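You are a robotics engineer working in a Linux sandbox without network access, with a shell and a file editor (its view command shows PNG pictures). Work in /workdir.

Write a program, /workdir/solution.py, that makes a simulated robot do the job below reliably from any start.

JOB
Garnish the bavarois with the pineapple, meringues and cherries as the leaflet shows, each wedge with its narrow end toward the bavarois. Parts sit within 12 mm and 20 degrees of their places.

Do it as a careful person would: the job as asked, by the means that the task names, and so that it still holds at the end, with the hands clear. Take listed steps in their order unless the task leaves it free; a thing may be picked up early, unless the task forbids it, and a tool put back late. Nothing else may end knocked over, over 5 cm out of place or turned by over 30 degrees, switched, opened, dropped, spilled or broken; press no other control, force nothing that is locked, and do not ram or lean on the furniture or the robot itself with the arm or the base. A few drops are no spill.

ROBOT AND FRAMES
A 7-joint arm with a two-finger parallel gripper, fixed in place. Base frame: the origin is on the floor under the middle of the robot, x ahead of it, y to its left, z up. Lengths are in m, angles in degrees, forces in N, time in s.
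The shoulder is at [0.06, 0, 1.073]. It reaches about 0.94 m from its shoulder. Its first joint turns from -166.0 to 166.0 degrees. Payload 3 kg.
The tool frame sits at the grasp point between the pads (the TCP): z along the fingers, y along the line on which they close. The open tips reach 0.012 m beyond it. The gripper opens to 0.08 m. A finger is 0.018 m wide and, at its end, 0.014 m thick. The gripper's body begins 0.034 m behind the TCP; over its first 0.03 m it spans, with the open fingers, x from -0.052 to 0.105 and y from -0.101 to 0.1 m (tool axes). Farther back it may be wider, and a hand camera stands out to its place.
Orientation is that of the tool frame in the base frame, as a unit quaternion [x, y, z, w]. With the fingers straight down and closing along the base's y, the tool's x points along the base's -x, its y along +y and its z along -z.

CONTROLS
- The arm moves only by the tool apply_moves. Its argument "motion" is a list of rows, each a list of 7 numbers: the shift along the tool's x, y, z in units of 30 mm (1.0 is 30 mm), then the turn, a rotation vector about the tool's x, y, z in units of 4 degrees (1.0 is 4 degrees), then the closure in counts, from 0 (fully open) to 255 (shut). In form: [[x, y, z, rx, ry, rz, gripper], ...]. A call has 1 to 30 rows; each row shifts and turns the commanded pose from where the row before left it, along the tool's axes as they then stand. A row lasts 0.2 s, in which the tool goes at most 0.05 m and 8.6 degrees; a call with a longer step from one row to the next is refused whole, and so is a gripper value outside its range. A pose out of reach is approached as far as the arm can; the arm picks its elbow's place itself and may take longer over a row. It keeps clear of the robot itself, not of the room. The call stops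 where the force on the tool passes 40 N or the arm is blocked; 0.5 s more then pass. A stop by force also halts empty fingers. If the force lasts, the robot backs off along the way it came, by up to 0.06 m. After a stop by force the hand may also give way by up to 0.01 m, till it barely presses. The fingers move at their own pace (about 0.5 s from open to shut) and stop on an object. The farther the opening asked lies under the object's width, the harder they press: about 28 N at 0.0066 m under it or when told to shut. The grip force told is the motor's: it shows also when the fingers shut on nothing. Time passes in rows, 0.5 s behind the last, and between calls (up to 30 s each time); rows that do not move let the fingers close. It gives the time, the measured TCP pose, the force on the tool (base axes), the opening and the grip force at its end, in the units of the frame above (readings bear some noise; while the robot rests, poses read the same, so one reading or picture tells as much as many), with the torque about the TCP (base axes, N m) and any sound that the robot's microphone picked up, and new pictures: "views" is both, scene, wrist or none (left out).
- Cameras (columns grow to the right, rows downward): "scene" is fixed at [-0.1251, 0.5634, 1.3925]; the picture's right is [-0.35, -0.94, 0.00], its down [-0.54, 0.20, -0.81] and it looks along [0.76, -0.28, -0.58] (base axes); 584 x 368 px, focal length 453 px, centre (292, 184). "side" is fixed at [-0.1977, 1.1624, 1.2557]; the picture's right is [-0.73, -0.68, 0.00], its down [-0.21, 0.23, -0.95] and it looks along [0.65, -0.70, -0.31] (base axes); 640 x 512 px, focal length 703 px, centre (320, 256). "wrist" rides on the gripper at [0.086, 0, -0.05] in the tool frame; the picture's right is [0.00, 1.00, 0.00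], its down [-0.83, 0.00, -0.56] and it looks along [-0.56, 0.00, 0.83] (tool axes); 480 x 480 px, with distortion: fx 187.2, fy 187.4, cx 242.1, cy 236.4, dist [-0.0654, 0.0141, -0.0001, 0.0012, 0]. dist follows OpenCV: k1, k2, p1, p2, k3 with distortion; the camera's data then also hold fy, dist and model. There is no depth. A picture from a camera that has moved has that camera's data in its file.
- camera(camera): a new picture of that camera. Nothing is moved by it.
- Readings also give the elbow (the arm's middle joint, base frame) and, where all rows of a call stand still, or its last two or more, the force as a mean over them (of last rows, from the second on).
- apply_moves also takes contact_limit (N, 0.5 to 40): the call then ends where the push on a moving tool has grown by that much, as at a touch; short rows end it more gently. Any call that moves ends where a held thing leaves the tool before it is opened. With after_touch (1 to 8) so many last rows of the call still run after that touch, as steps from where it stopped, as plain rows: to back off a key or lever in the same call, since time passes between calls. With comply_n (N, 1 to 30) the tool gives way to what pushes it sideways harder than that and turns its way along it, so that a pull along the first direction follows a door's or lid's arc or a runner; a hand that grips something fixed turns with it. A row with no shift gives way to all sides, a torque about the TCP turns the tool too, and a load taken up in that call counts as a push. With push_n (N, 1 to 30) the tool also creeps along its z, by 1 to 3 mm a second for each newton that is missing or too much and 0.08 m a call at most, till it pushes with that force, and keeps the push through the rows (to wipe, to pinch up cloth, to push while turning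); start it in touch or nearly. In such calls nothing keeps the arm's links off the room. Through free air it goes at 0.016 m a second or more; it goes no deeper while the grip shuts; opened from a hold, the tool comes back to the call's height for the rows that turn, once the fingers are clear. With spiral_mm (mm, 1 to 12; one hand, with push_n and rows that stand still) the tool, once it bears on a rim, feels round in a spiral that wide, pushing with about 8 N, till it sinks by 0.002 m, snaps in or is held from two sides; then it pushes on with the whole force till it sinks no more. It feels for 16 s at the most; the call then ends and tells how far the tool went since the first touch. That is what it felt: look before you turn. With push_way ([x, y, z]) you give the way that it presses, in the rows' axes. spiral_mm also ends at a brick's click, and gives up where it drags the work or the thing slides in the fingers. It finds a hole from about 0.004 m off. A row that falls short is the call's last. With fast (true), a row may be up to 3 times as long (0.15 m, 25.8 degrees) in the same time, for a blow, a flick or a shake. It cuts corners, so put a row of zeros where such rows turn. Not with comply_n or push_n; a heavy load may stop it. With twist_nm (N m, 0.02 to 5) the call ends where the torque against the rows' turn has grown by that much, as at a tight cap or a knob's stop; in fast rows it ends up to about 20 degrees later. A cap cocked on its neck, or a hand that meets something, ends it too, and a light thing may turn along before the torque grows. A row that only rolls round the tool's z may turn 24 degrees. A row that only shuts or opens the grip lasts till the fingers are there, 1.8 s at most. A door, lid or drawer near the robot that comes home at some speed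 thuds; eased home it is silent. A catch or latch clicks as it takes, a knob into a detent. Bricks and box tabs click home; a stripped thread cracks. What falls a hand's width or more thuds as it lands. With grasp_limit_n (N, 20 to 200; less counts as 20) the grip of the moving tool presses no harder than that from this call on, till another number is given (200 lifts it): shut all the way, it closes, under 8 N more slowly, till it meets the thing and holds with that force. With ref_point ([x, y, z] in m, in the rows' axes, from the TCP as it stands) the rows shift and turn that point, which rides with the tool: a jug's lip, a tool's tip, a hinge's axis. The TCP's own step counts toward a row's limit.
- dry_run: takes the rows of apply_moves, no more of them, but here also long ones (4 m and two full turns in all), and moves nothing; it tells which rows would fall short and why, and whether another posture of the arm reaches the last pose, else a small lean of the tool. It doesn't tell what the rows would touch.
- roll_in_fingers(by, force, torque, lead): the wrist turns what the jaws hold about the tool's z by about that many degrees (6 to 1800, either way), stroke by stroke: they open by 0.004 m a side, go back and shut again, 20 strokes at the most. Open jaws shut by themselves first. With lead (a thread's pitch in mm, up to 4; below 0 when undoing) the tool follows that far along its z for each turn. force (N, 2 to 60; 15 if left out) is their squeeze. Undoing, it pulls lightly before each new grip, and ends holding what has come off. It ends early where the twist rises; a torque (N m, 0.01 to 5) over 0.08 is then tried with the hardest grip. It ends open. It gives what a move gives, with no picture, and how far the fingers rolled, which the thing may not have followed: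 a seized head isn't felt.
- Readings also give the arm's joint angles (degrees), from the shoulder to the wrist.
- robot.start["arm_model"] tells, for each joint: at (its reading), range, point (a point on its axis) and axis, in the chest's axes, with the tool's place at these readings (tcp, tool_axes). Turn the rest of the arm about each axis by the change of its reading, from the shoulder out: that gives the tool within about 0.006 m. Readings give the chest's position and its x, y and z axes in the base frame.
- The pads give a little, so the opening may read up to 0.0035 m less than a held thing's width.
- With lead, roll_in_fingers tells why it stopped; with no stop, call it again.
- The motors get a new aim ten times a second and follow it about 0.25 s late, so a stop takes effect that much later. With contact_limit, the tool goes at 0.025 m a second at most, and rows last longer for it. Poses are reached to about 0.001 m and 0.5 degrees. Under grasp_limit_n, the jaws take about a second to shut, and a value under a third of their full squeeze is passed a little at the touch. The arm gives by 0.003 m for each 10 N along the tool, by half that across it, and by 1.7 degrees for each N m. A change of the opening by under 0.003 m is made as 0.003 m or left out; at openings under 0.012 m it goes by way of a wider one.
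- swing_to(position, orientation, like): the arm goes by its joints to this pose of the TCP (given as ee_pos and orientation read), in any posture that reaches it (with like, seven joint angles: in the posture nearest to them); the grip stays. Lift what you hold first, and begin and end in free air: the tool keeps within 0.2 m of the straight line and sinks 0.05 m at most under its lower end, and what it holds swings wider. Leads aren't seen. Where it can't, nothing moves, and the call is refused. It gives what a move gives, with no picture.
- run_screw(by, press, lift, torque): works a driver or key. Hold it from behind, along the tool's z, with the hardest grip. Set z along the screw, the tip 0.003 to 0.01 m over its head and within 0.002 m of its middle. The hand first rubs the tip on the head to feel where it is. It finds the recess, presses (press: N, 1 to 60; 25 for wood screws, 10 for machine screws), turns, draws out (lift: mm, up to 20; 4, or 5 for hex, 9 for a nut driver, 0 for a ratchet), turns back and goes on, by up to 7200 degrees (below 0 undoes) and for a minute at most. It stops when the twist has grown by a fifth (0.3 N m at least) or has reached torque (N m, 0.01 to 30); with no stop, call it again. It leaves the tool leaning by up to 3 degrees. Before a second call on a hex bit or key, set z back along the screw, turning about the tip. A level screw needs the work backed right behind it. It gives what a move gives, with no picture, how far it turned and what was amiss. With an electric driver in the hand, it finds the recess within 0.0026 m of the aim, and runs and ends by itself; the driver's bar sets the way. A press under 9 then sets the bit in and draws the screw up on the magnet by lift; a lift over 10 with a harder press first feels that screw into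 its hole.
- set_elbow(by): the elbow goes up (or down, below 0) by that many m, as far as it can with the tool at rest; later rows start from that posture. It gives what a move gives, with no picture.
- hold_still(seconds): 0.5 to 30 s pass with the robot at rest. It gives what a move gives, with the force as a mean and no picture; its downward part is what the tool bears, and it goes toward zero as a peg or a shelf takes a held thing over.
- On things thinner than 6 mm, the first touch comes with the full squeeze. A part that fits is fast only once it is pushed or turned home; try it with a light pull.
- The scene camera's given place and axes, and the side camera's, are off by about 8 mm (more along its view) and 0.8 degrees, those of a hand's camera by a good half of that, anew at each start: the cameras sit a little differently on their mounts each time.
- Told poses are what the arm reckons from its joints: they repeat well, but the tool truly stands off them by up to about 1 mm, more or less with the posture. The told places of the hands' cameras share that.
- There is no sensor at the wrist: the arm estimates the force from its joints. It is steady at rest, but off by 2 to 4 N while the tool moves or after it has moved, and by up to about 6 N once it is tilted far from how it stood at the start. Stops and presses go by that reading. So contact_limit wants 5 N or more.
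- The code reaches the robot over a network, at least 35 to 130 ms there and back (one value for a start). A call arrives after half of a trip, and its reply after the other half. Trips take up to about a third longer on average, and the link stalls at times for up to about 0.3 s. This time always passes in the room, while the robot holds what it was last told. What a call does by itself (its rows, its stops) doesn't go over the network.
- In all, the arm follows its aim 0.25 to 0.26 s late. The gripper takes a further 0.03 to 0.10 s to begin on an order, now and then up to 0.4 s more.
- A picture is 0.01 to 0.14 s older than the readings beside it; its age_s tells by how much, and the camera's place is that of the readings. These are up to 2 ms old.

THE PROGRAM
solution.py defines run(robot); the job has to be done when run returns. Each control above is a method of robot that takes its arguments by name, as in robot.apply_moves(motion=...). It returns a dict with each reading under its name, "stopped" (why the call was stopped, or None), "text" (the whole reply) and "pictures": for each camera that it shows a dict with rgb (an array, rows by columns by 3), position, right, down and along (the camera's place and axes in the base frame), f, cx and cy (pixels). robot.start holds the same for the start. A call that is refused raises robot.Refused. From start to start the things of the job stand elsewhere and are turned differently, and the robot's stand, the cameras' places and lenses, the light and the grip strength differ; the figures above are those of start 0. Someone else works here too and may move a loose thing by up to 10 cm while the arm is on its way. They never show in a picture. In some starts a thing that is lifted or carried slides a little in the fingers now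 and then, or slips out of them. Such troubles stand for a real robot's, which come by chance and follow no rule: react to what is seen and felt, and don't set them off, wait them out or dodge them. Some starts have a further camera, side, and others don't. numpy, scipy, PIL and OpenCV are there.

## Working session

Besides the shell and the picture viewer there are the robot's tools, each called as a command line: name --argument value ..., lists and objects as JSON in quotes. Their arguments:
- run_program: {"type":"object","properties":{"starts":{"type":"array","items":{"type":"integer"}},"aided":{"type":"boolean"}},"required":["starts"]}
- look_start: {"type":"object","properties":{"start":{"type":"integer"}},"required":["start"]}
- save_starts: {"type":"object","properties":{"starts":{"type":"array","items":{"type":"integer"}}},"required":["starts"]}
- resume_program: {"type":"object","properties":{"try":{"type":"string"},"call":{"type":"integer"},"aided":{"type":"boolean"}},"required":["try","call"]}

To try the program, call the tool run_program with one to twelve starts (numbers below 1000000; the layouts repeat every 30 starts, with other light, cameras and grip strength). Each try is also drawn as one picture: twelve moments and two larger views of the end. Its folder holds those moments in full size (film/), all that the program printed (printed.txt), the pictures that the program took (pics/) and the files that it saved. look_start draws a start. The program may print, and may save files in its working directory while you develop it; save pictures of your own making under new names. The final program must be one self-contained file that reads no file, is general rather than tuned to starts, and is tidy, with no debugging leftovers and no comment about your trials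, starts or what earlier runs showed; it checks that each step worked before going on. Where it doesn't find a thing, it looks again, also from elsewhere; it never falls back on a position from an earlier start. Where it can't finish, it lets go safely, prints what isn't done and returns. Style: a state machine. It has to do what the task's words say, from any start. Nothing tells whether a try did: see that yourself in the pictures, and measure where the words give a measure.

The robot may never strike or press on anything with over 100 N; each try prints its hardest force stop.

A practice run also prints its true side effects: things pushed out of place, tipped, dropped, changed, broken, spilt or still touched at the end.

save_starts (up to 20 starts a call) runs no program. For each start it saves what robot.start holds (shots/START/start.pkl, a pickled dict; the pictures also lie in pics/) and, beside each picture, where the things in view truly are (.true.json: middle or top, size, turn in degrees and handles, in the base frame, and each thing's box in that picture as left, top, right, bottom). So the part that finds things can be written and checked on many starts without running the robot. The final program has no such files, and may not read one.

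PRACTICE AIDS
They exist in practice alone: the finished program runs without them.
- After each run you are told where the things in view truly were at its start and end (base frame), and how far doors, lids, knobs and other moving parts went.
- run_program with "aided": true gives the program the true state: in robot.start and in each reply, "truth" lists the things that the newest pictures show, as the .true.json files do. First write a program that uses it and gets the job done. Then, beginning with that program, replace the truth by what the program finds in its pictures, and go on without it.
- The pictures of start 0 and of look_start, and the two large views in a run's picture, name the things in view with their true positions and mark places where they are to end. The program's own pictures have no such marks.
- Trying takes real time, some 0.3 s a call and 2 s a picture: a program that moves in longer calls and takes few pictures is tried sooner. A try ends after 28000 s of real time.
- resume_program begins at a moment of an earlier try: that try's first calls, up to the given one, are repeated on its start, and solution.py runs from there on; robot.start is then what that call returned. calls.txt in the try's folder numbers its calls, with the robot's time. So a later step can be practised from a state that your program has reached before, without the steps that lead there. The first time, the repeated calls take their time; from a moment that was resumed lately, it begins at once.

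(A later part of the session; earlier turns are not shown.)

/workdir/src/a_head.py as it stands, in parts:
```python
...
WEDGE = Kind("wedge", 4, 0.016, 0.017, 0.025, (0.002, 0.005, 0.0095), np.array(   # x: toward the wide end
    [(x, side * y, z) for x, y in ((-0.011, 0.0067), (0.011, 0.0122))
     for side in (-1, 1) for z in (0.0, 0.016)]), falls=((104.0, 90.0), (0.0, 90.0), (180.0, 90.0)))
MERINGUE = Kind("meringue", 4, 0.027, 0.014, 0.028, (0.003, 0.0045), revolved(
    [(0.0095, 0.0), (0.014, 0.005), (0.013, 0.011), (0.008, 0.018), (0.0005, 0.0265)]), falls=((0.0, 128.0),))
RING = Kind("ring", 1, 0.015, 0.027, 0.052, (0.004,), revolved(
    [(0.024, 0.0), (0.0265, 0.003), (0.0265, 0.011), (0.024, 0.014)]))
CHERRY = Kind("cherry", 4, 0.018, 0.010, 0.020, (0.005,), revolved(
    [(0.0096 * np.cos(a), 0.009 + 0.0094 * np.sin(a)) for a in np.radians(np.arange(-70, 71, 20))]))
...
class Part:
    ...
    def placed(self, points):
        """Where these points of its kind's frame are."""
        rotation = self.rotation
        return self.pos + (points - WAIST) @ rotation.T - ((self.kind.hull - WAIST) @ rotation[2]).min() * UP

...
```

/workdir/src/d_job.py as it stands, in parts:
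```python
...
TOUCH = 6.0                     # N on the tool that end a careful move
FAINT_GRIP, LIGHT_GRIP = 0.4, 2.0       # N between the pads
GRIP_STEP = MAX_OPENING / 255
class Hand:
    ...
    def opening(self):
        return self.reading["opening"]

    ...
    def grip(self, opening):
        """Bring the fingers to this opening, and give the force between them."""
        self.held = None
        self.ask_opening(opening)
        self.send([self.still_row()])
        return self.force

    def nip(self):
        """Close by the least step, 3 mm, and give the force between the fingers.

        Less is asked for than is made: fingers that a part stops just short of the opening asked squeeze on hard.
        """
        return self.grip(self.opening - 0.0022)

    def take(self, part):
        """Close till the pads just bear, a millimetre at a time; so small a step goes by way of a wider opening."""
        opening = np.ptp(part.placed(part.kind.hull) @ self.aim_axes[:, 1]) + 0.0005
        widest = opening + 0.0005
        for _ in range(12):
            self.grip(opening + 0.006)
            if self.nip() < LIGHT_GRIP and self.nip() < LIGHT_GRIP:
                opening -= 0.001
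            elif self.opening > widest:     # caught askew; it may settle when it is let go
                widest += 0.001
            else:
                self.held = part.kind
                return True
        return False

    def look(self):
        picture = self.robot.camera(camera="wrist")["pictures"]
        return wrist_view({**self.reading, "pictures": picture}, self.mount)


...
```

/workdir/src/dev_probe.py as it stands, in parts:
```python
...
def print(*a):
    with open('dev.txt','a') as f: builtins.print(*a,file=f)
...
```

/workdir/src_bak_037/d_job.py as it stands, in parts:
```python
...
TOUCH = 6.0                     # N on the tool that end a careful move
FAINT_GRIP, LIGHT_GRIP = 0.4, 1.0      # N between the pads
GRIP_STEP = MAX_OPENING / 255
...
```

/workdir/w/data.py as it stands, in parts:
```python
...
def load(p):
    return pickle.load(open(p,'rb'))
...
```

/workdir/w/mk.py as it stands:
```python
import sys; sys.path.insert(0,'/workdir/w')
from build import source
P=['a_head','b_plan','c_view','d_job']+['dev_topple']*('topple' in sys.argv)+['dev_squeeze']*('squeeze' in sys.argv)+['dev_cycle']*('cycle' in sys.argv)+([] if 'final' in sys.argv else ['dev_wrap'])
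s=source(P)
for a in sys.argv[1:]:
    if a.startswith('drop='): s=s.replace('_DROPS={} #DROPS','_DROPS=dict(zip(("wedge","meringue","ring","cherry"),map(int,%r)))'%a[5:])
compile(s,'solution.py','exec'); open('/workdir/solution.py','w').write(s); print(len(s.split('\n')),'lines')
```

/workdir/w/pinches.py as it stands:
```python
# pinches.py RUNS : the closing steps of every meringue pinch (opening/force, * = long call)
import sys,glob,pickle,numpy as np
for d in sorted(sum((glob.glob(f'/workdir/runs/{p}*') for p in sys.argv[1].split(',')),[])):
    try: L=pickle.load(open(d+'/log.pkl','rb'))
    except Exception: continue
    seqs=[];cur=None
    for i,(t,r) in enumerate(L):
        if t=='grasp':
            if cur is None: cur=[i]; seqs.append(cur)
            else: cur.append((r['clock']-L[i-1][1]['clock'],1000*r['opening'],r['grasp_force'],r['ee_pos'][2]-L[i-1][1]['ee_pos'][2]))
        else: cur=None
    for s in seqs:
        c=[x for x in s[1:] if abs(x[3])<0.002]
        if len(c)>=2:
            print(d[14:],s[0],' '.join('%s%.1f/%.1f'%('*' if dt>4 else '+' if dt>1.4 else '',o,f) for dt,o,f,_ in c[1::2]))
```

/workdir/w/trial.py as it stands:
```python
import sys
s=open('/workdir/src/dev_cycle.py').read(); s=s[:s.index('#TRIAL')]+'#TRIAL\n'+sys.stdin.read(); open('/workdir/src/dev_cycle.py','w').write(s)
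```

```bash
cd /workdir; cat > w/nips.py <<'E'
# nips.py RUN : closings that were stopped or pressed hard, with what went before
import sys,glob,pickle,numpy as np
for d in sorted(glob.glob('/workdir/runs/%s*'%sys.argv[1])):
    L=[r for t,r in pickle.load(open(d+'/log.pkl','rb'))]; last=-9
    for i in range(6,len(L)-2):
        r=L[i]
        if (r.get('stopped') or r['grasp_force']>9) and r['clock']>L[i-1]['clock'] and L[i].get('pictures') in (None,{}):
            f=lambda j:'%.1f/%.1f%s'%(1000*L[j]['opening'],L[j]['grasp_force'],('S' if 'left' in str(L[j].get('stopped')) else 'F' if L[j].get('stopped') else ''))
            print(d[23:],i,f(i-3),'|',f(i-1),'> %.1fs'%(r['clock']-L[i-1]['clock']),f(i),'|',f(i+1),f(i+2),f(min(i+3,len(L)-1)))
E
python3 w/nips.py 055
```

```text
27 89 39.4/0.1 | 25.6/1.3 > 1.5s 23.0/39.1S | 39.2/0.0 28.2/0.1 25.3/0.1
27 93 39.2/0.0 | 25.3/0.1 > 1.3s 23.4/5.1S | 28.3/0.0 25.3/0.0 23.4/4.3S
27 96 23.4/5.1S | 25.3/0.0 > 1.0s 23.4/4.3S | 39.4/0.1 28.5/0.1 25.4/0.0
27 100 39.4/0.1 | 25.4/0.0 > 1.1s 23.4/4.5S | 28.5/0.0 25.4/0.1 23.4/4.7
27 110 23.4/4.3 | 25.4/0.0 > 1.1s 23.4/4.0S | 39.4/0.1 28.5/0.0 25.4/0.1
27 114 39.4/0.1 | 25.4/0.1 > 1.1s 23.4/4.7S | 28.5/0.1 25.4/0.1 23.4/4.3
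27 160 38.6/0.0 | 27.5/0.3 > 1.0s 25.4/5.2S | 30.6/0.1 27.5/0.1 25.6/4.5S
27 163 25.4/5.2S | 27.5/0.1 > 1.0s 25.6/4.5S | 38.6/0.0 30.6/0.0 27.5/0.0
27 214 38.6/0.0 | 25.8/1.6 > 1.5s 24.5/9.6 | 28.5/0.0 25.8/0.4 24.5/10.0
27 217 24.5/9.6 | 25.8/0.4 > 1.5s 24.5/10.0 | 28.5/0.0 25.8/1.6 24.5/9.0
27 224 38.6/0.1 | 25.8/1.3 > 1.5s 24.5/9.7 | 28.5/0.1 25.8/1.0 24.5/8.6
27 230 24.5/8.6 | 25.8/1.0 > 1.3s 24.5/9.9 | 38.6/0.0 28.5/0.1 25.8/1.3
27 234 38.6/0.0 | 25.8/1.3 > 1.4s 24.5/9.8 | 28.5/0.0 25.8/0.9 24.5/9.2
27 237 24.5/9.8 | 25.8/0.9 > 1.5s 24.5/9.2 | 28.5/0.0 25.8/0.7 24.5/9.5
27 240 24.5/9.2 | 25.8/0.7 > 1.5s 24.5/9.5 | 38.6/0.0 28.5/0.1 25.8/1.5
27 244 38.6/0.0 | 25.8/1.5 > 1.4s 24.5/9.1 | 28.5/0.0 25.8/1.5 24.5/9.6
27 247 24.5/9.1 | 25.8/1.5 > 1.6s 24.5/9.6 | 28.5/0.0 25.8/1.3 24.5/9.2
27 250 24.5/9.6 | 25.8/1.3 > 1.4s 24.5/9.2 | 38.6/0.0 28.5/0.0 25.8/0.9
27 254 38.6/0.0 | 25.8/0.9 > 1.5s 24.5/9.1 | 28.5/0.0 25.9/1.9 24.2/0.0S
27 257 24.5/9.1 | 25.9/1.9 > 1.2s 24.2/0.0S | 27.2/0.1 24.2/0.0 22.4/5.2
27 444 27.5/1.1 | 29.6/0.2 > 0.9s 27.4/2.8S | 42.2/0.0 34.2/0.0 31.4/0.1
27 454 27.5/1.4 | 29.6/0.0 > 1.0s 27.4/2.7S | 42.2/0.0 34.2/0.0 31.4/0.2
27 474 27.5/1.7 | 29.6/0.0 > 1.0s 27.4/3.3S | 42.2/0.0 34.2/0.1 31.4/0.1
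27 658 20.2/0.7 | 21.1/0.0 > 1.0s 18.9/3.8S | 33.9/0.0 25.9/0.0 22.9/0.0
27 665 20.0/0.9 | 21.0/0.1 > 0.9s 18.9/3.7S | 33.8/0.1 25.8/0.1 22.7/0.1
27 703 19.2/1.9 | 20.3/0.4 > 0.9s 18.2/1.9S | 22.6/0.0 19.5/0.1 16.6/0.6
3026 48 25.8/2.5 | 27.8/0.2 > 1.2s 25.9/2.7S | 38.9/0.1 30.9/0.0 27.8/0.0
3026 224 38.6/0.1 | 27.5/0.1 > 1.0s 25.4/1.9S | 29.4/0.0 26.6/0.1 25.4/2.9
3026 231 38.6/0.1 | 27.5/0.1 > 1.2s 25.6/2.5S | 30.6/0.0 27.5/0.1 25.6/2.2
3026 384 27.0/1.1 | 28.2/0.2 > 1.5s 22.4/14.7S | 42.2/0.1 34.2/0.0 31.2/0.1
3026 717 27.4/1.1 | 28.5/0.0 > 1.3s 22.9/14.8S | 42.4/0.0 34.4/0.1 31.4/0.0
3026 739 24.2/1.9 | 25.3/0.1 > 1.5s 21.0/16.4S | 41.8/0.1 34.7/0.1 31.7/0.0
3026 767 22.2/1.0 | 23.4/0.0 > 1.3s 21.1/21.3 | 42.4/0.2 34.4/0.0 31.4/0.2
51605 39 39.2/0.1 | 27.4/0.1 > 1.1s 25.2/4.8S | 39.2/0.1 31.4/0.0 28.1/0.1
51605 96 38.5/0.0 | 25.9/1.6 > 1.2s 20.7/28.2S | 39.2/0.2 28.1/0.0 25.2/0.1
51605 161 39.2/0.0 | 27.4/0.0 > 1.1s 25.2/4.4S | 39.2/0.1 31.4/0.0 28.1/0.0
51605 221 24.4/7.9 | 25.9/0.9 > 0.8s 25.2/10.0 | 28.9/0.0 26.3/0.9 24.8/7.0
51605 228 38.9/0.1 | 25.9/1.3 > 1.4s 23.3/0.0F | 27.4/0.1 24.4/0.1 22.6/5.4
51605 238 23.3/2.1 | 25.2/0.0 > 1.0s 22.9/3.9S | 38.9/0.1 28.9/0.1 25.9/0.1
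51605 252 23.3/2.7 | 25.2/0.0 > 0.9s 22.9/3.8S | 38.9/0.1 28.9/0.0 25.9/0.1
51605 269 23.3/2.0 | 25.2/0.1 > 1.0s 22.9/3.2S | 38.9/0.0 28.9/0.1 25.9/0.0
51605 430 27.0/0.0 | 27.8/0.0 > 1.0s 25.9/4.6S | 41.8/0.0 34.8/0.0 31.8/0.0
51605 443 27.0/0.0 | 27.8/0.1 > 1.0s 25.9/4.4S | 41.8/0.0 34.8/0.1 31.8/0.0
51605 456 27.0/0.1 | 27.8/0.1 > 1.1s 25.9/3.8S | 41.8/0.0 34.8/0.0 31.8/0.1
51605 469 27.0/0.0 | 27.8/0.0 > 1.0s 25.9/4.2S | 41.8/0.0 34.8/0.1 31.8/0.2
51605 482 27.0/0.1 | 27.8/0.1 > 1.0s 25.9/4.6S | 25.9/4.5 25.9/4.5 25.9/4.3
51605 517 27.0/1.4 | 28.1/0.0 > 1.1s 26.3/4.2S | 42.2/0.0 34.0/0.1 31.1/0.1
51605 540 27.0/1.5 | 28.1/0.0 > 1.1s 26.3/4.9S | 42.2/0.0 34.0/0.0 31.1/0.1
51605 563 27.0/0.9 | 28.1/0.0 > 1.0s 26.3/5.0S | 42.2/0.0 34.0/0.1 31.1/0.0
51605 586 27.0/1.1 | 28.1/0.1 > 1.1s 26.3/5.3S | 26.3/5.0 26.3/5.1 26.3/5.5
51605 938 19.2/1.7 | 20.4/0.0 > 1.0s 18.1/4.9S | 34.4/0.1 25.2/0.2 22.2/0.0
51605 962 19.2/1.4 | 20.4/0.1 > 0.9s 18.1/3.9S | 18.1/4.4 18.1/5.1 18.1/4.3
51605 1005 51.1/1.6 | 52.2/0.1 > 1.1s 50.0/4.3S | 65.9/0.0 59.9/0.0 57.0/0.0
51605 1102 55.9/0.0 | 50.3/2.2 > 0.7s 50.3/2.6S | 50.3/2.2 50.3/2.8 50.3/2.4
84900 203 25.9/2.4 | 27.8/0.0 > 1.0s 25.9/2.5S | 39.0/0.1 31.0/0.0 27.8/0.1
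```

```bash
cd /workdir && python3 w/pinches.py 040,041,042 | grep -E "(28\.[5-9]|29\.[0-9]|3[0-9]\.[0-9])/([1-9])" | cut -c1-160 | head; python3 - <<'E'
import sys; sys.path.insert(0,'/workdir/w'); from ed import *
s=open(D).read()
a=s.index('    def take(self, part):'); b=s.index('    def look(self):')
s=s[:a]+'''    def take(self, part):
        """Close till the pads just bear, a millimetre at a time; so small a step goes by way of a wider opening."""
        width = max(part.kind.width, np.ptp(part.placed(part.kind.hull) @ self.aim_axes[:, 1]))
        self.grip(width + 0.0065)
        for _ in range(12):
            if self.nip() < FAINT_GRIP:
                self.nip()
            if self.force > LIGHT_GRIP and self.opening < width + 0.0015:   # else it may be caught askew
                self.held = part.kind
                return True
            self.grip(self.opening + 0.005)
        return False

'''+s[b:]
open(D,'w').write(s)
sub(D,'FAINT_GRIP, LIGHT_GRIP = 0.4, 2.0 ','FAINT_GRIP, LIGHT_GRIP = 0.4, 1.0 ')
E
python3 w/trial.py <<'E'
KINDS=[WEDGE,MERINGUE,CHERRY,RING]
def TRIAL(h,R,pick,n,f,rng):
    n0=len(R.log); ok=h.take(h.part); s='%d %s%s'%(len(R.log)-n0,f(h.reading),' FAIL'*(not ok)); o=[]
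    for k in range({WEDGE:10,MERINGUE:25,CHERRY:15,RING:15}[h.K]):
        h.grip(h.opening+0.005)
        if h.nip()<FAINT_GRIP: h.nip()
        o.append((1000*h.opening,h.force))
    L=[r for t,r in R.log[n0:]]; a=np.array(o)
    return s+' | o %.1f..%.1f f %.1f..%.1f S%d'%(a[:,0].min(),a[:,0].max(),a[:,1].min(),a[:,1].max(),sum(bool(r['stopped']) for r in L))
E
python3 w/mk.py cycle
```

```text
1542 lines
```

run_program --starts '[27,51605,3026,22]' --aided true

```text
start 27: the program ran to its end; ended at 922 s after 826 calls; force stops 0; side effects: none; picture: runs/056_start27/film.png
truly, at the start (base frame, m): pineapple ring middle [0.005, 0.638, 0.751], turned 15.0 degrees; pineapple wedge middle [0.088, 0.505, 0.752], turned 35.0 degrees; meringue middle [0.621, 0.642, 0.757], turned 1.0 degrees; cocktail cherry middle [0.623, 0.523, 0.753], turned 1.0 degrees; pineapple wedge middle [0.001, 0.482, 0.752], turned 115.0 degrees; meringue middle [0.531, 0.64, 0.757], turned 1.0 degrees; cocktail cherry middle [0.533, 0.521, 0.753], turned 1.0 degrees; pineapple wedge middle [0.069, 0.574, 0.752], turned -140.0 degrees; meringue middle [0.622, 0.58, 0.757], turned 1.0 degrees; cocktail cherry middle [0.623, 0.47, 0.753], turned 1.0 degrees; pineapple wedge middle [-0.018, 0.551, 0.752], turned -45.0 degrees; meringue middle [0.532, 0.578, 0.757], turned 1.0 degrees; cocktail cherry middle [0.533, 0.468, 0.753], turned 1.0 degrees; baking tray middle [0.025, 0.566, 0.746], turned 15.0 degrees; bavarois middle [0.315, 0.568, 0.779], turned 0.0 degrees
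truly, at the end (base frame, m): pineapple ring middle [0.006, 0.638, 0.751], turned 13.0 degrees; pineapple wedge middle [0.088, 0.505, 0.752], turned 34.0 degrees; meringue middle [0.621, 0.641, 0.757], turned 3.0 degrees; cocktail cherry middle [0.624, 0.521, 0.753], turned 1.0 degrees; pineapple wedge middle [0.0, 0.481, 0.752], turned 117.0 degrees; meringue middle [0.531, 0.64, 0.757], turned 1.0 degrees; cocktail cherry middle [0.533, 0.521, 0.753], turned -2.0 degrees; pineapple wedge middle [0.069, 0.574, 0.752], turned -142.0 degrees; meringue middle [0.623, 0.578, 0.757], turned 1.0 degrees; cocktail cherry middle [0.625, 0.469, 0.753], turned 1.0 degrees; pineapple wedge middle [-0.019, 0.551, 0.752], turned -46.0 degrees; meringue middle [0.531, 0.577, 0.757], turned 0.0 degrees; cocktail cherry middle [0.534, 0.468, 0.753], turned 0.0 degrees; bavarois middle [0.315, 0.568, 0.779], turned 0.0 degrees; leaflet middle [0.21, 0.837, 0.873], turned 2.0 degrees; baking tray middle [0.577, 0.556, 0.746], turned 1.0 degrees
w1 3 25.3/1.8 | o 25.0..25.1 f 3.3..4.7 S4
w2 3 25.6/1.9 | o 25.1..25.3 f 2.7..5.2 S0
w3 3 25.8/2.5 | o 25.4..25.8 f 3.8..4.9 S4
w0 6 25.4/2.4 | o 25.1..25.3 f 3.5..4.6 S0
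m0 9 26.9/2.6 | o 26.2..26.6 f 3.0..4.9 S3
m2 12 26.2/2.8 | o 25.9..26.1 f 3.9..4.9 S1
m3 6 27.5/1.8 | o 27.2..27.4 f 3.5..5.1 S0
m1 6 27.5/1.1 | o 26.9..27.0 f 2.6..5.0 S0
c1 6 19.4/1.5 | o 18.6..19.0 f 2.7..4.8 S11
c0 6 19.8/1.3 | o 18.7..19.4 f 2.4..4.9 S1
c2 9 19.0/2.1 | o 18.2..18.7 f 2.9..5.1 S11
c3 9 18.9/1.8 | o 18.2..18.6 f 3.3..4.6 S11
r-1 3 53.4/1.4 | o 48.6..52.8 f 0.1..5.7 S7

start 51605: the program ran to its end; ended at 991 s after 864 calls; force stops 0; side effects: none; picture: runs/056_start51605/film.png
truly, at the start (base frame, m): pineapple ring middle [0.034, 0.576, 0.751], turned 6.0 degrees; pineapple wedge middle [0.096, 0.432, 0.752], turned 26.0 degrees; meringue middle [0.611, 0.621, 0.757], turned 2.0 degrees; cocktail cherry middle [0.615, 0.502, 0.753], turned 2.0 degrees; pineapple wedge middle [0.006, 0.422, 0.752], turned 106.0 degrees; meringue middle [0.521, 0.617, 0.757], turned 2.0 degrees; cocktail cherry middle [0.525, 0.499, 0.753], turned 2.0 degrees; pineapple wedge middle [0.088, 0.503, 0.752], turned -149.0 degrees; meringue middle [0.613, 0.559, 0.757], turned 2.0 degrees; cocktail cherry middle [0.617, 0.449, 0.753], turned 2.0 degrees; pineapple wedge middle [-0.002, 0.493, 0.752], turned -54.0 degrees; meringue middle [0.523, 0.555, 0.757], turned 2.0 degrees; cocktail cherry middle [0.527, 0.446, 0.753], turned 2.0 degrees; bavarois middle [0.315, 0.518, 0.779], turned 0.0 degrees
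truly, at the end (base frame, m): pineapple ring middle [0.034, 0.576, 0.751], turned 4.0 degrees; pineapple wedge middle [0.095, 0.432, 0.752], turned 22.0 degrees; meringue middle [0.61, 0.621, 0.757], turned 3.0 degrees; cocktail cherry middle [0.615, 0.502, 0.753], turned 4.0 degrees; pineapple wedge middle [0.005, 0.42, 0.752], turned 107.0 degrees; meringue middle [0.52, 0.618, 0.757], turned 2.0 degrees; cocktail cherry middle [0.525, 0.499, 0.753], turned 2.0 degrees; pineapple wedge middle [0.087, 0.503, 0.752], turned -147.0 degrees; meringue middle [0.613, 0.559, 0.757], turned 2.0 degrees; cocktail cherry middle [0.617, 0.449, 0.753], turned 3.0 degrees; pineapple wedge middle [-0.003, 0.494, 0.752], turned -54.0 degrees; meringue middle [0.522, 0.556, 0.757], turned 2.0 degrees; cocktail cherry middle [0.527, 0.446, 0.753], turned 2.0 degrees; bavarois middle [0.315, 0.518, 0.779], turned 0.0 degrees; baking tray middle [0.569, 0.534, 0.746], turned 2.0 degrees; baking tray middle [0.043, 0.501, 0.746], turned 6.0 degrees
w1 3 25.9/1.2 | o 25.2..25.5 f 2.6..4.8 S0
w2 3 25.5/1.8 | o 25.2..25.5 f 3.0..5.0 S2
w3 3 25.5/1.8 | o 25.2..25.2 f 3.2..4.8 S1
w0 3 26.3/4.1 | o 25.2..25.9 f 3.4..4.0 S0
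m3 6 27.4/1.5 | o 27.0..27.4 f 3.1..5.1 S1
m2 12 26.3/2.1 | o 25.9..26.3 f 2.9..5.0 S0
m0 9 26.6/2.6 | o 26.3..26.6 f 3.3..4.8 S20
m1 6 27.8/1.2 | o 27.0..27.4 f 2.8..5.0 S1
c0 6 19.2/2.0 | o 18.9..19.2 f 2.3..4.9 S0
c1 9 19.2/1.8 | o 18.5..18.9 f 3.4..5.3 S4
c2 9 19.2/2.3 | o 18.5..23.7 f 0.0..3.7 S1
c3 37 26.6/0.1 FAIL | o 21.5..25.5 f 0.0..0.1 S0
r-1 9 51.8/1.3 | o 49.6..51.1 f 1.5..4.7 S10

start 3026: the program ran to its end; ended at 1017 s after 853 calls; force stops 0; side effects: none; picture: runs/056_start3026/film.png
truly, at the start (base frame, m): pineapple ring middle [0.002, 0.584, 0.751], turned -17.0 degrees; pineapple wedge middle [0.002, 0.428, 0.752], turned 3.0 degrees; meringue middle [0.654, 0.603, 0.757], turned 10.0 degrees; cocktail cherry middle [0.674, 0.486, 0.753], turned 10.0 degrees; pineapple wedge middle [-0.085, 0.454, 0.752], turned 83.0 degrees; meringue middle [0.565, 0.588, 0.757], turned 10.0 degrees; cocktail cherry middle [0.585, 0.471, 0.753], turned 10.0 degrees; pineapple wedge middle [0.023, 0.497, 0.752], turned -172.0 degrees; meringue middle [0.664, 0.542, 0.757], turned 10.0 degrees; cocktail cherry middle [0.683, 0.434, 0.753], turned 10.0 degrees; pineapple wedge middle [-0.064, 0.523, 0.752], turned -77.0 degrees; meringue middle [0.576, 0.527, 0.757], turned 10.0 degrees; cocktail cherry middle [0.594, 0.419, 0.753], turned 10.0 degrees
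truly, at the end (base frame, m): pineapple ring middle [0.003, 0.585, 0.751], turned -15.0 degrees; pineapple wedge middle [0.003, 0.428, 0.752], turned 0.0 degrees; meringue middle [0.654, 0.603, 0.757], turned 13.0 degrees; cocktail cherry middle [0.674, 0.485, 0.753], turned 10.0 degrees; pineapple wedge middle [-0.084, 0.453, 0.752], turned 84.0 degrees; meringue middle [0.566, 0.589, 0.757], turned 12.0 degrees; cocktail cherry middle [0.586, 0.471, 0.753], turned 10.0 degrees; pineapple wedge middle [0.023, 0.497, 0.752], turned -171.0 degrees; meringue middle [0.665, 0.542, 0.757], turned 9.0 degrees; cocktail cherry middle [0.683, 0.433, 0.753], turned 8.0 degrees; pineapple wedge middle [-0.063, 0.523, 0.752], turned -77.0 degrees; meringue middle [0.576, 0.528, 0.757], turned 10.0 degrees; cocktail cherry middle [0.594, 0.419, 0.753], turned 8.0 degrees; bavarois middle [0.315, 0.518, 0.779], turned 0.0 degrees; baking tray middle [0.624, 0.512, 0.746], turned 10.0 degrees; baking tray middle [-0.02, 0.513, 0.746], turned -17.0 degrees
w3 3 25.6/1.1 | o 25.3..25.4 f 1.7..2.9 S0
w1 6 25.4/1.5 | o 25.4..25.8 f 1.8..2.8 S1
w2 6 25.8/1.5 | o 25.6..25.9 f 1.7..2.6 S0
w0 3 25.8/2.1 | o 25.4..25.9 f 1.7..3.0 S0
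m0 12 26.9/1.8 | o 26.6..26.9 f 1.8..2.9 S1
m1 9 27.4/2.0 | o 27.0..27.2 f 1.5..3.0 S0
m2 12 26.4/1.7 | o 26.2..26.2 f 1.8..3.0 S0
m3 9 27.5/1.5 | o 27.4..27.4 f 1.9..2.9 S20
c1 6 19.8/1.6 | o 19.2..19.5 f 1.8..2.8 S2
c0 9 19.5/1.3 | o 19.2..19.4 f 1.7..2.8 S0
c2 9 19.0/1.2 | o 18.9..19.0 f 1.7..3.1 S3
c3 9 19.0/1.8 | o 18.9..18.9 f 1.6..2.6 S2
r-1 9 52.0/1.2 | o 51.5..51.8 f 1.9..2.8 S9

start 22: the program ran to its end; ended at 973 s after 845 calls; force stops 0; side effects: none; picture: runs/056_start22/film.png
truly, at the start (base frame, m): pineapple ring middle [0.011, 0.645, 0.751], turned 5.0 degrees; pineapple wedge middle [0.069, 0.499, 0.752], turned 25.0 degrees; meringue middle [0.608, 0.64, 0.757], turned 0.0 degrees; cocktail cherry middle [0.608, 0.521, 0.753], turned 0.0 degrees; pineapple wedge middle [-0.02, 0.491, 0.752], turned 105.0 degrees; meringue middle [0.518, 0.641, 0.757], turned 0.0 degrees; cocktail cherry middle [0.518, 0.522, 0.753], turned 0.0 degrees; pineapple wedge middle [0.063, 0.571, 0.752], turned -150.0 degrees; meringue middle [0.608, 0.578, 0.757], turned 0.0 degrees; cocktail cherry middle [0.607, 0.468, 0.753], turned 0.0 degrees; pineapple wedge middle [-0.027, 0.563, 0.752], turned -55.0 degrees; meringue middle [0.518, 0.579, 0.757], turned 0.0 degrees; cocktail cherry middle [0.517, 0.469, 0.753], turned 0.0 degrees; bavarois middle [0.315, 0.568, 0.779], turned 0.0 degrees; baking tray middle [0.563, 0.556, 0.746], turned 0.0 degrees
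truly, at the end (base frame, m): pineapple ring middle [0.012, 0.645, 0.751], turned 4.0 degrees; pineapple wedge middle [0.071, 0.5, 0.752], turned 25.0 degrees; meringue middle [0.609, 0.64, 0.757], turned 2.0 degrees; cocktail cherry middle [0.608, 0.521, 0.753], turned 0.0 degrees; pineapple wedge middle [-0.02, 0.491, 0.752], turned 104.0 degrees; meringue middle [0.518, 0.641, 0.757], turned 0.0 degrees; cocktail cherry middle [0.518, 0.521, 0.753], turned -1.0 degrees; pineapple wedge middle [0.064, 0.572, 0.752], turned -148.0 degrees; meringue middle [0.608, 0.578, 0.757], turned 1.0 degrees; cocktail cherry middle [0.609, 0.468, 0.753], turned 0.0 degrees; pineapple wedge middle [-0.027, 0.564, 0.752], turned -54.0 degrees; meringue middle [0.518, 0.579, 0.757], turned 0.0 degrees; cocktail cherry middle [0.518, 0.469, 0.753], turned 0.0 degrees; bavarois middle [0.315, 0.568, 0.779], turned 0.0 degrees; baking tray middle [0.563, 0.556, 0.746], turned 0.0 degrees; leaflet middle [0.159, 0.837, 0.873], turned -5.0 degrees
truly, parts that move: white pizza box right back ear turns from 90 (shut) to 0 (open) degrees: 0 at the start, 0 to 0 on the way, 0 at the end; white pizza box right front ear turns from 90 (shut) to 0 (open) degrees: -0 at the start, -0 to -0 on the way, -0 at the end
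w3 3 26.2/1.9 | o 25.9..25.9 f 1.9..3.1 S0
w2 3 25.6/2.0 | o 25.3..25.9 f 2.1..3.3 S0
w1 3 25.3/1.2 | o 25.0..25.3 f 1.4..3.1 S1
w0 6 25.6/2.0 | o 25.3..25.6 f 1.9..2.9 S1
m2 12 26.2/2.3 | o 26.2..26.2 f 1.9..3.3 S0
m3 6 27.8/1.2 | o 27.5..27.5 f 1.6..3.0 S0
m0 9 27.2/1.1 | o 26.9..26.9 f 1.6..3.1 S1
m1 9 27.5/1.9 | o 27.2..27.5 f 2.0..2.9 S3
c1 6 19.8/1.3 | o 18.9..19.2 f 2.0..2.9 S0
c2 9 18.9/1.7 | o 18.9..18.9 f 2.2..3.0 S1
c0 9 19.5/1.3 | o 19.2..19.5 f 1.4..2.8 S1
c3 9 19.2/1.6 | o 18.9..18.9 f 2.1..3.3 S1
r-1 15 51.2/1.8 | o 51.2..51.2 f 2.2..2.9 S0
```

```bash
cd /workdir; python3 w/nips.py 056 | head -50
```

```text
22 124 25.3/2.9 | 27.2/0.0 > 1.0s 25.3/2.4S | 30.1/0.0 27.2/0.0 25.3/2.3
22 157 25.3/2.3 | 27.5/0.1 > 1.3s 25.3/2.3S | 30.4/0.1 27.5/0.1 25.3/1.9
22 442 26.9/2.9 | 28.8/0.1 > 1.0s 26.9/2.5S | 31.7/0.0 28.8/0.0 26.9/2.5
22 472 27.5/2.3 | 29.4/0.1 > 1.0s 27.5/2.6S | 32.3/0.1 29.4/0.1 27.2/2.4
22 490 27.2/2.2 | 29.4/0.1 > 0.9s 27.5/2.9S | 32.3/0.1 29.4/0.0 27.5/2.8S
22 493 27.5/2.9S | 29.4/0.0 > 1.0s 27.5/2.8S | 32.3/0.1 29.4/0.0 27.2/2.7
22 614 18.9/1.7 | 21.1/0.0 > 1.2s 18.9/2.2S | 24.0/0.1 20.8/0.1 18.9/2.5
22 680 19.2/2.3 | 21.4/0.0 > 1.1s 19.2/2.6S | 24.3/0.1 21.1/0.0 19.2/2.5
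22 734 19.2/1.6 | 21.1/0.1 > 1.2s 18.9/2.1S | 24.0/0.0 20.8/0.0 18.9/2.3
27 33 25.0/3.3 | 27.0/0.1 > 1.0s 25.0/3.7S | 29.9/0.0 26.9/0.1 25.0/4.6S
27 36 25.0/3.7S | 26.9/0.1 > 1.0s 25.0/4.6S | 29.9/0.1 26.9/0.2 25.0/4.5S
27 39 25.0/4.6S | 26.9/0.2 > 1.0s 25.0/4.5S | 29.9/0.1 26.9/0.0 25.0/4.4
27 45 25.0/4.4 | 26.9/0.0 > 1.1s 25.0/4.0S | 29.9/0.1 26.9/0.1 25.0/4.7
27 111 25.6/3.8 | 27.5/0.0 > 1.0s 25.4/3.9S | 30.6/0.1 27.5/0.0 25.6/4.2S
27 114 25.4/3.9S | 27.5/0.0 > 1.0s 25.6/4.2S | 30.6/0.0 27.5/0.1 25.6/4.6S
27 117 25.6/4.2S | 27.5/0.1 > 1.1s 25.6/4.6S | 30.6/0.0 27.5/0.0 25.6/4.7S
27 120 25.6/4.6S | 27.5/0.0 > 1.0s 25.6/4.7S | 30.6/0.0 27.5/0.0 25.6/4.2
27 201 26.6/4.5 | 28.6/0.0 > 1.0s 26.6/3.9S | 31.5/0.1 28.5/0.0 26.6/3.8
27 207 26.6/3.8 | 28.5/0.1 > 1.0s 26.4/4.2S | 31.4/0.0 28.5/0.1 26.6/4.9
27 213 26.6/4.9 | 28.5/0.1 > 0.9s 26.4/3.1S | 31.4/0.0 28.5/0.0 26.6/4.4
27 288 26.2/2.8 | 28.2/0.1 > 1.0s 26.1/3.9S | 31.0/0.0 28.2/0.0 25.9/4.0
27 553 19.0/2.7 | 21.0/0.1 > 1.0s 18.9/3.7S | 23.8/0.1 20.8/0.1 18.7/4.2
27 565 18.7/3.6 | 20.6/0.2 > 1.1s 18.6/4.8S | 23.7/0.1 20.6/0.1 18.6/4.0S
27 568 18.6/4.8S | 20.6/0.1 > 1.1s 18.6/4.0S | 23.7/0.2 20.6/0.0 18.6/4.7S
27 571 18.6/4.0S | 20.6/0.0 > 1.1s 18.6/4.7S | 23.7/0.0 20.6/0.1 18.6/4.2S
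27 574 18.6/4.7S | 20.6/0.1 > 1.0s 18.6/4.2S | 23.7/0.1 20.6/0.1 18.6/4.4S
27 577 18.6/4.2S | 20.6/0.1 > 0.9s 18.6/4.4S | 23.7/0.0 20.6/0.1 18.6/4.3S
27 580 18.6/4.4S | 20.6/0.1 > 1.0s 18.6/4.3S | 23.7/0.1 20.6/0.1 18.6/3.8S
27 583 18.6/4.3S | 20.6/0.1 > 1.1s 18.6/3.8S | 23.7/0.2 20.6/0.1 18.6/4.2S
27 586 18.6/3.8S | 20.6/0.1 > 1.0s 18.6/4.2S | 23.7/0.1 20.6/0.1 18.6/4.1S
27 589 18.6/4.2S | 20.6/0.1 > 1.0s 18.6/4.1S | 23.7/0.1 20.6/0.0 18.6/4.0S
27 592 18.6/4.1S | 20.6/0.0 > 1.0s 18.6/4.0S | 33.4/0.1 33.4/0.0 33.4/0.0
27 613 19.0/3.1 | 21.0/0.0 > 1.0s 18.9/3.9S | 23.8/0.1 20.8/0.0 18.9/3.8
27 670 18.7/2.9 | 20.6/0.1 > 1.0s 18.6/3.3S | 23.5/0.0 20.5/0.1 18.4/4.2
27 682 18.2/4.0 | 20.3/0.0 > 1.1s 18.2/5.1S | 23.4/0.2 20.3/0.1 18.2/4.2S
27 685 18.2/5.1S | 20.3/0.1 > 1.1s 18.2/4.2S | 23.4/0.0 20.3/0.1 18.2/4.7S
27 688 18.2/4.2S | 20.3/0.1 > 1.3s 18.2/4.7S | 23.4/0.0 20.3/0.0 18.2/4.2S
27 691 18.2/4.7S | 20.3/0.0 > 1.0s 18.2/4.2S | 23.4/0.0 20.3/0.1 18.2/4.9S
27 694 18.2/4.2S | 20.3/0.1 > 1.1s 18.2/4.9S | 23.4/0.0 20.3/0.2 18.2/4.5S
27 697 18.2/4.9S | 20.3/0.2 > 1.0s 18.2/4.5S | 23.4/0.1 20.3/0.0 18.2/4.8S
27 700 18.2/4.5S | 20.3/0.0 > 1.0s 18.2/4.8S | 23.4/0.1 20.3/0.1 18.2/4.6S
27 703 18.2/4.8S | 20.3/0.1 > 1.0s 18.2/4.6S | 23.4/0.0 20.3/0.1 18.2/4.6S
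27 706 18.2/4.6S | 20.3/0.1 > 1.0s 18.2/4.6S | 23.4/0.0 20.3/0.0 18.2/4.7S
27 709 18.2/4.6S | 20.3/0.0 > 1.0s 18.2/4.7S | 34.2/0.0 34.2/0.1 34.2/0.1
27 730 18.6/3.5 | 20.6/0.2 > 1.0s 18.6/3.3S | 23.5/0.1 20.5/0.2 18.4/3.8
27 742 18.2/4.3 | 20.3/0.0 > 1.1s 18.2/4.5S | 23.4/0.1 20.3/0.1 18.2/4.3S
27 745 18.2/4.5S | 20.3/0.1 > 1.0s 18.2/4.3S | 23.4/0.0 20.3/0.0 18.2/4.4S
27 748 18.2/4.3S | 20.3/0.0 > 1.1s 18.2/4.4S | 23.4/0.1 20.3/0.1 18.2/4.6S
27 751 18.2/4.4S | 20.3/0.1 > 1.1s 18.2/4.6S | 23.4/0.0 20.3/0.1 18.2/4.4S
27 754 18.2/4.6S | 20.3/0.1 > 1.0s 18.2/4.4S | 23.4/0.1 20.3/0.0 18.2/4.4SException ignored on flushing sys.stdout:
BrokenPipeError: [Errno 32] Broken pipe
```

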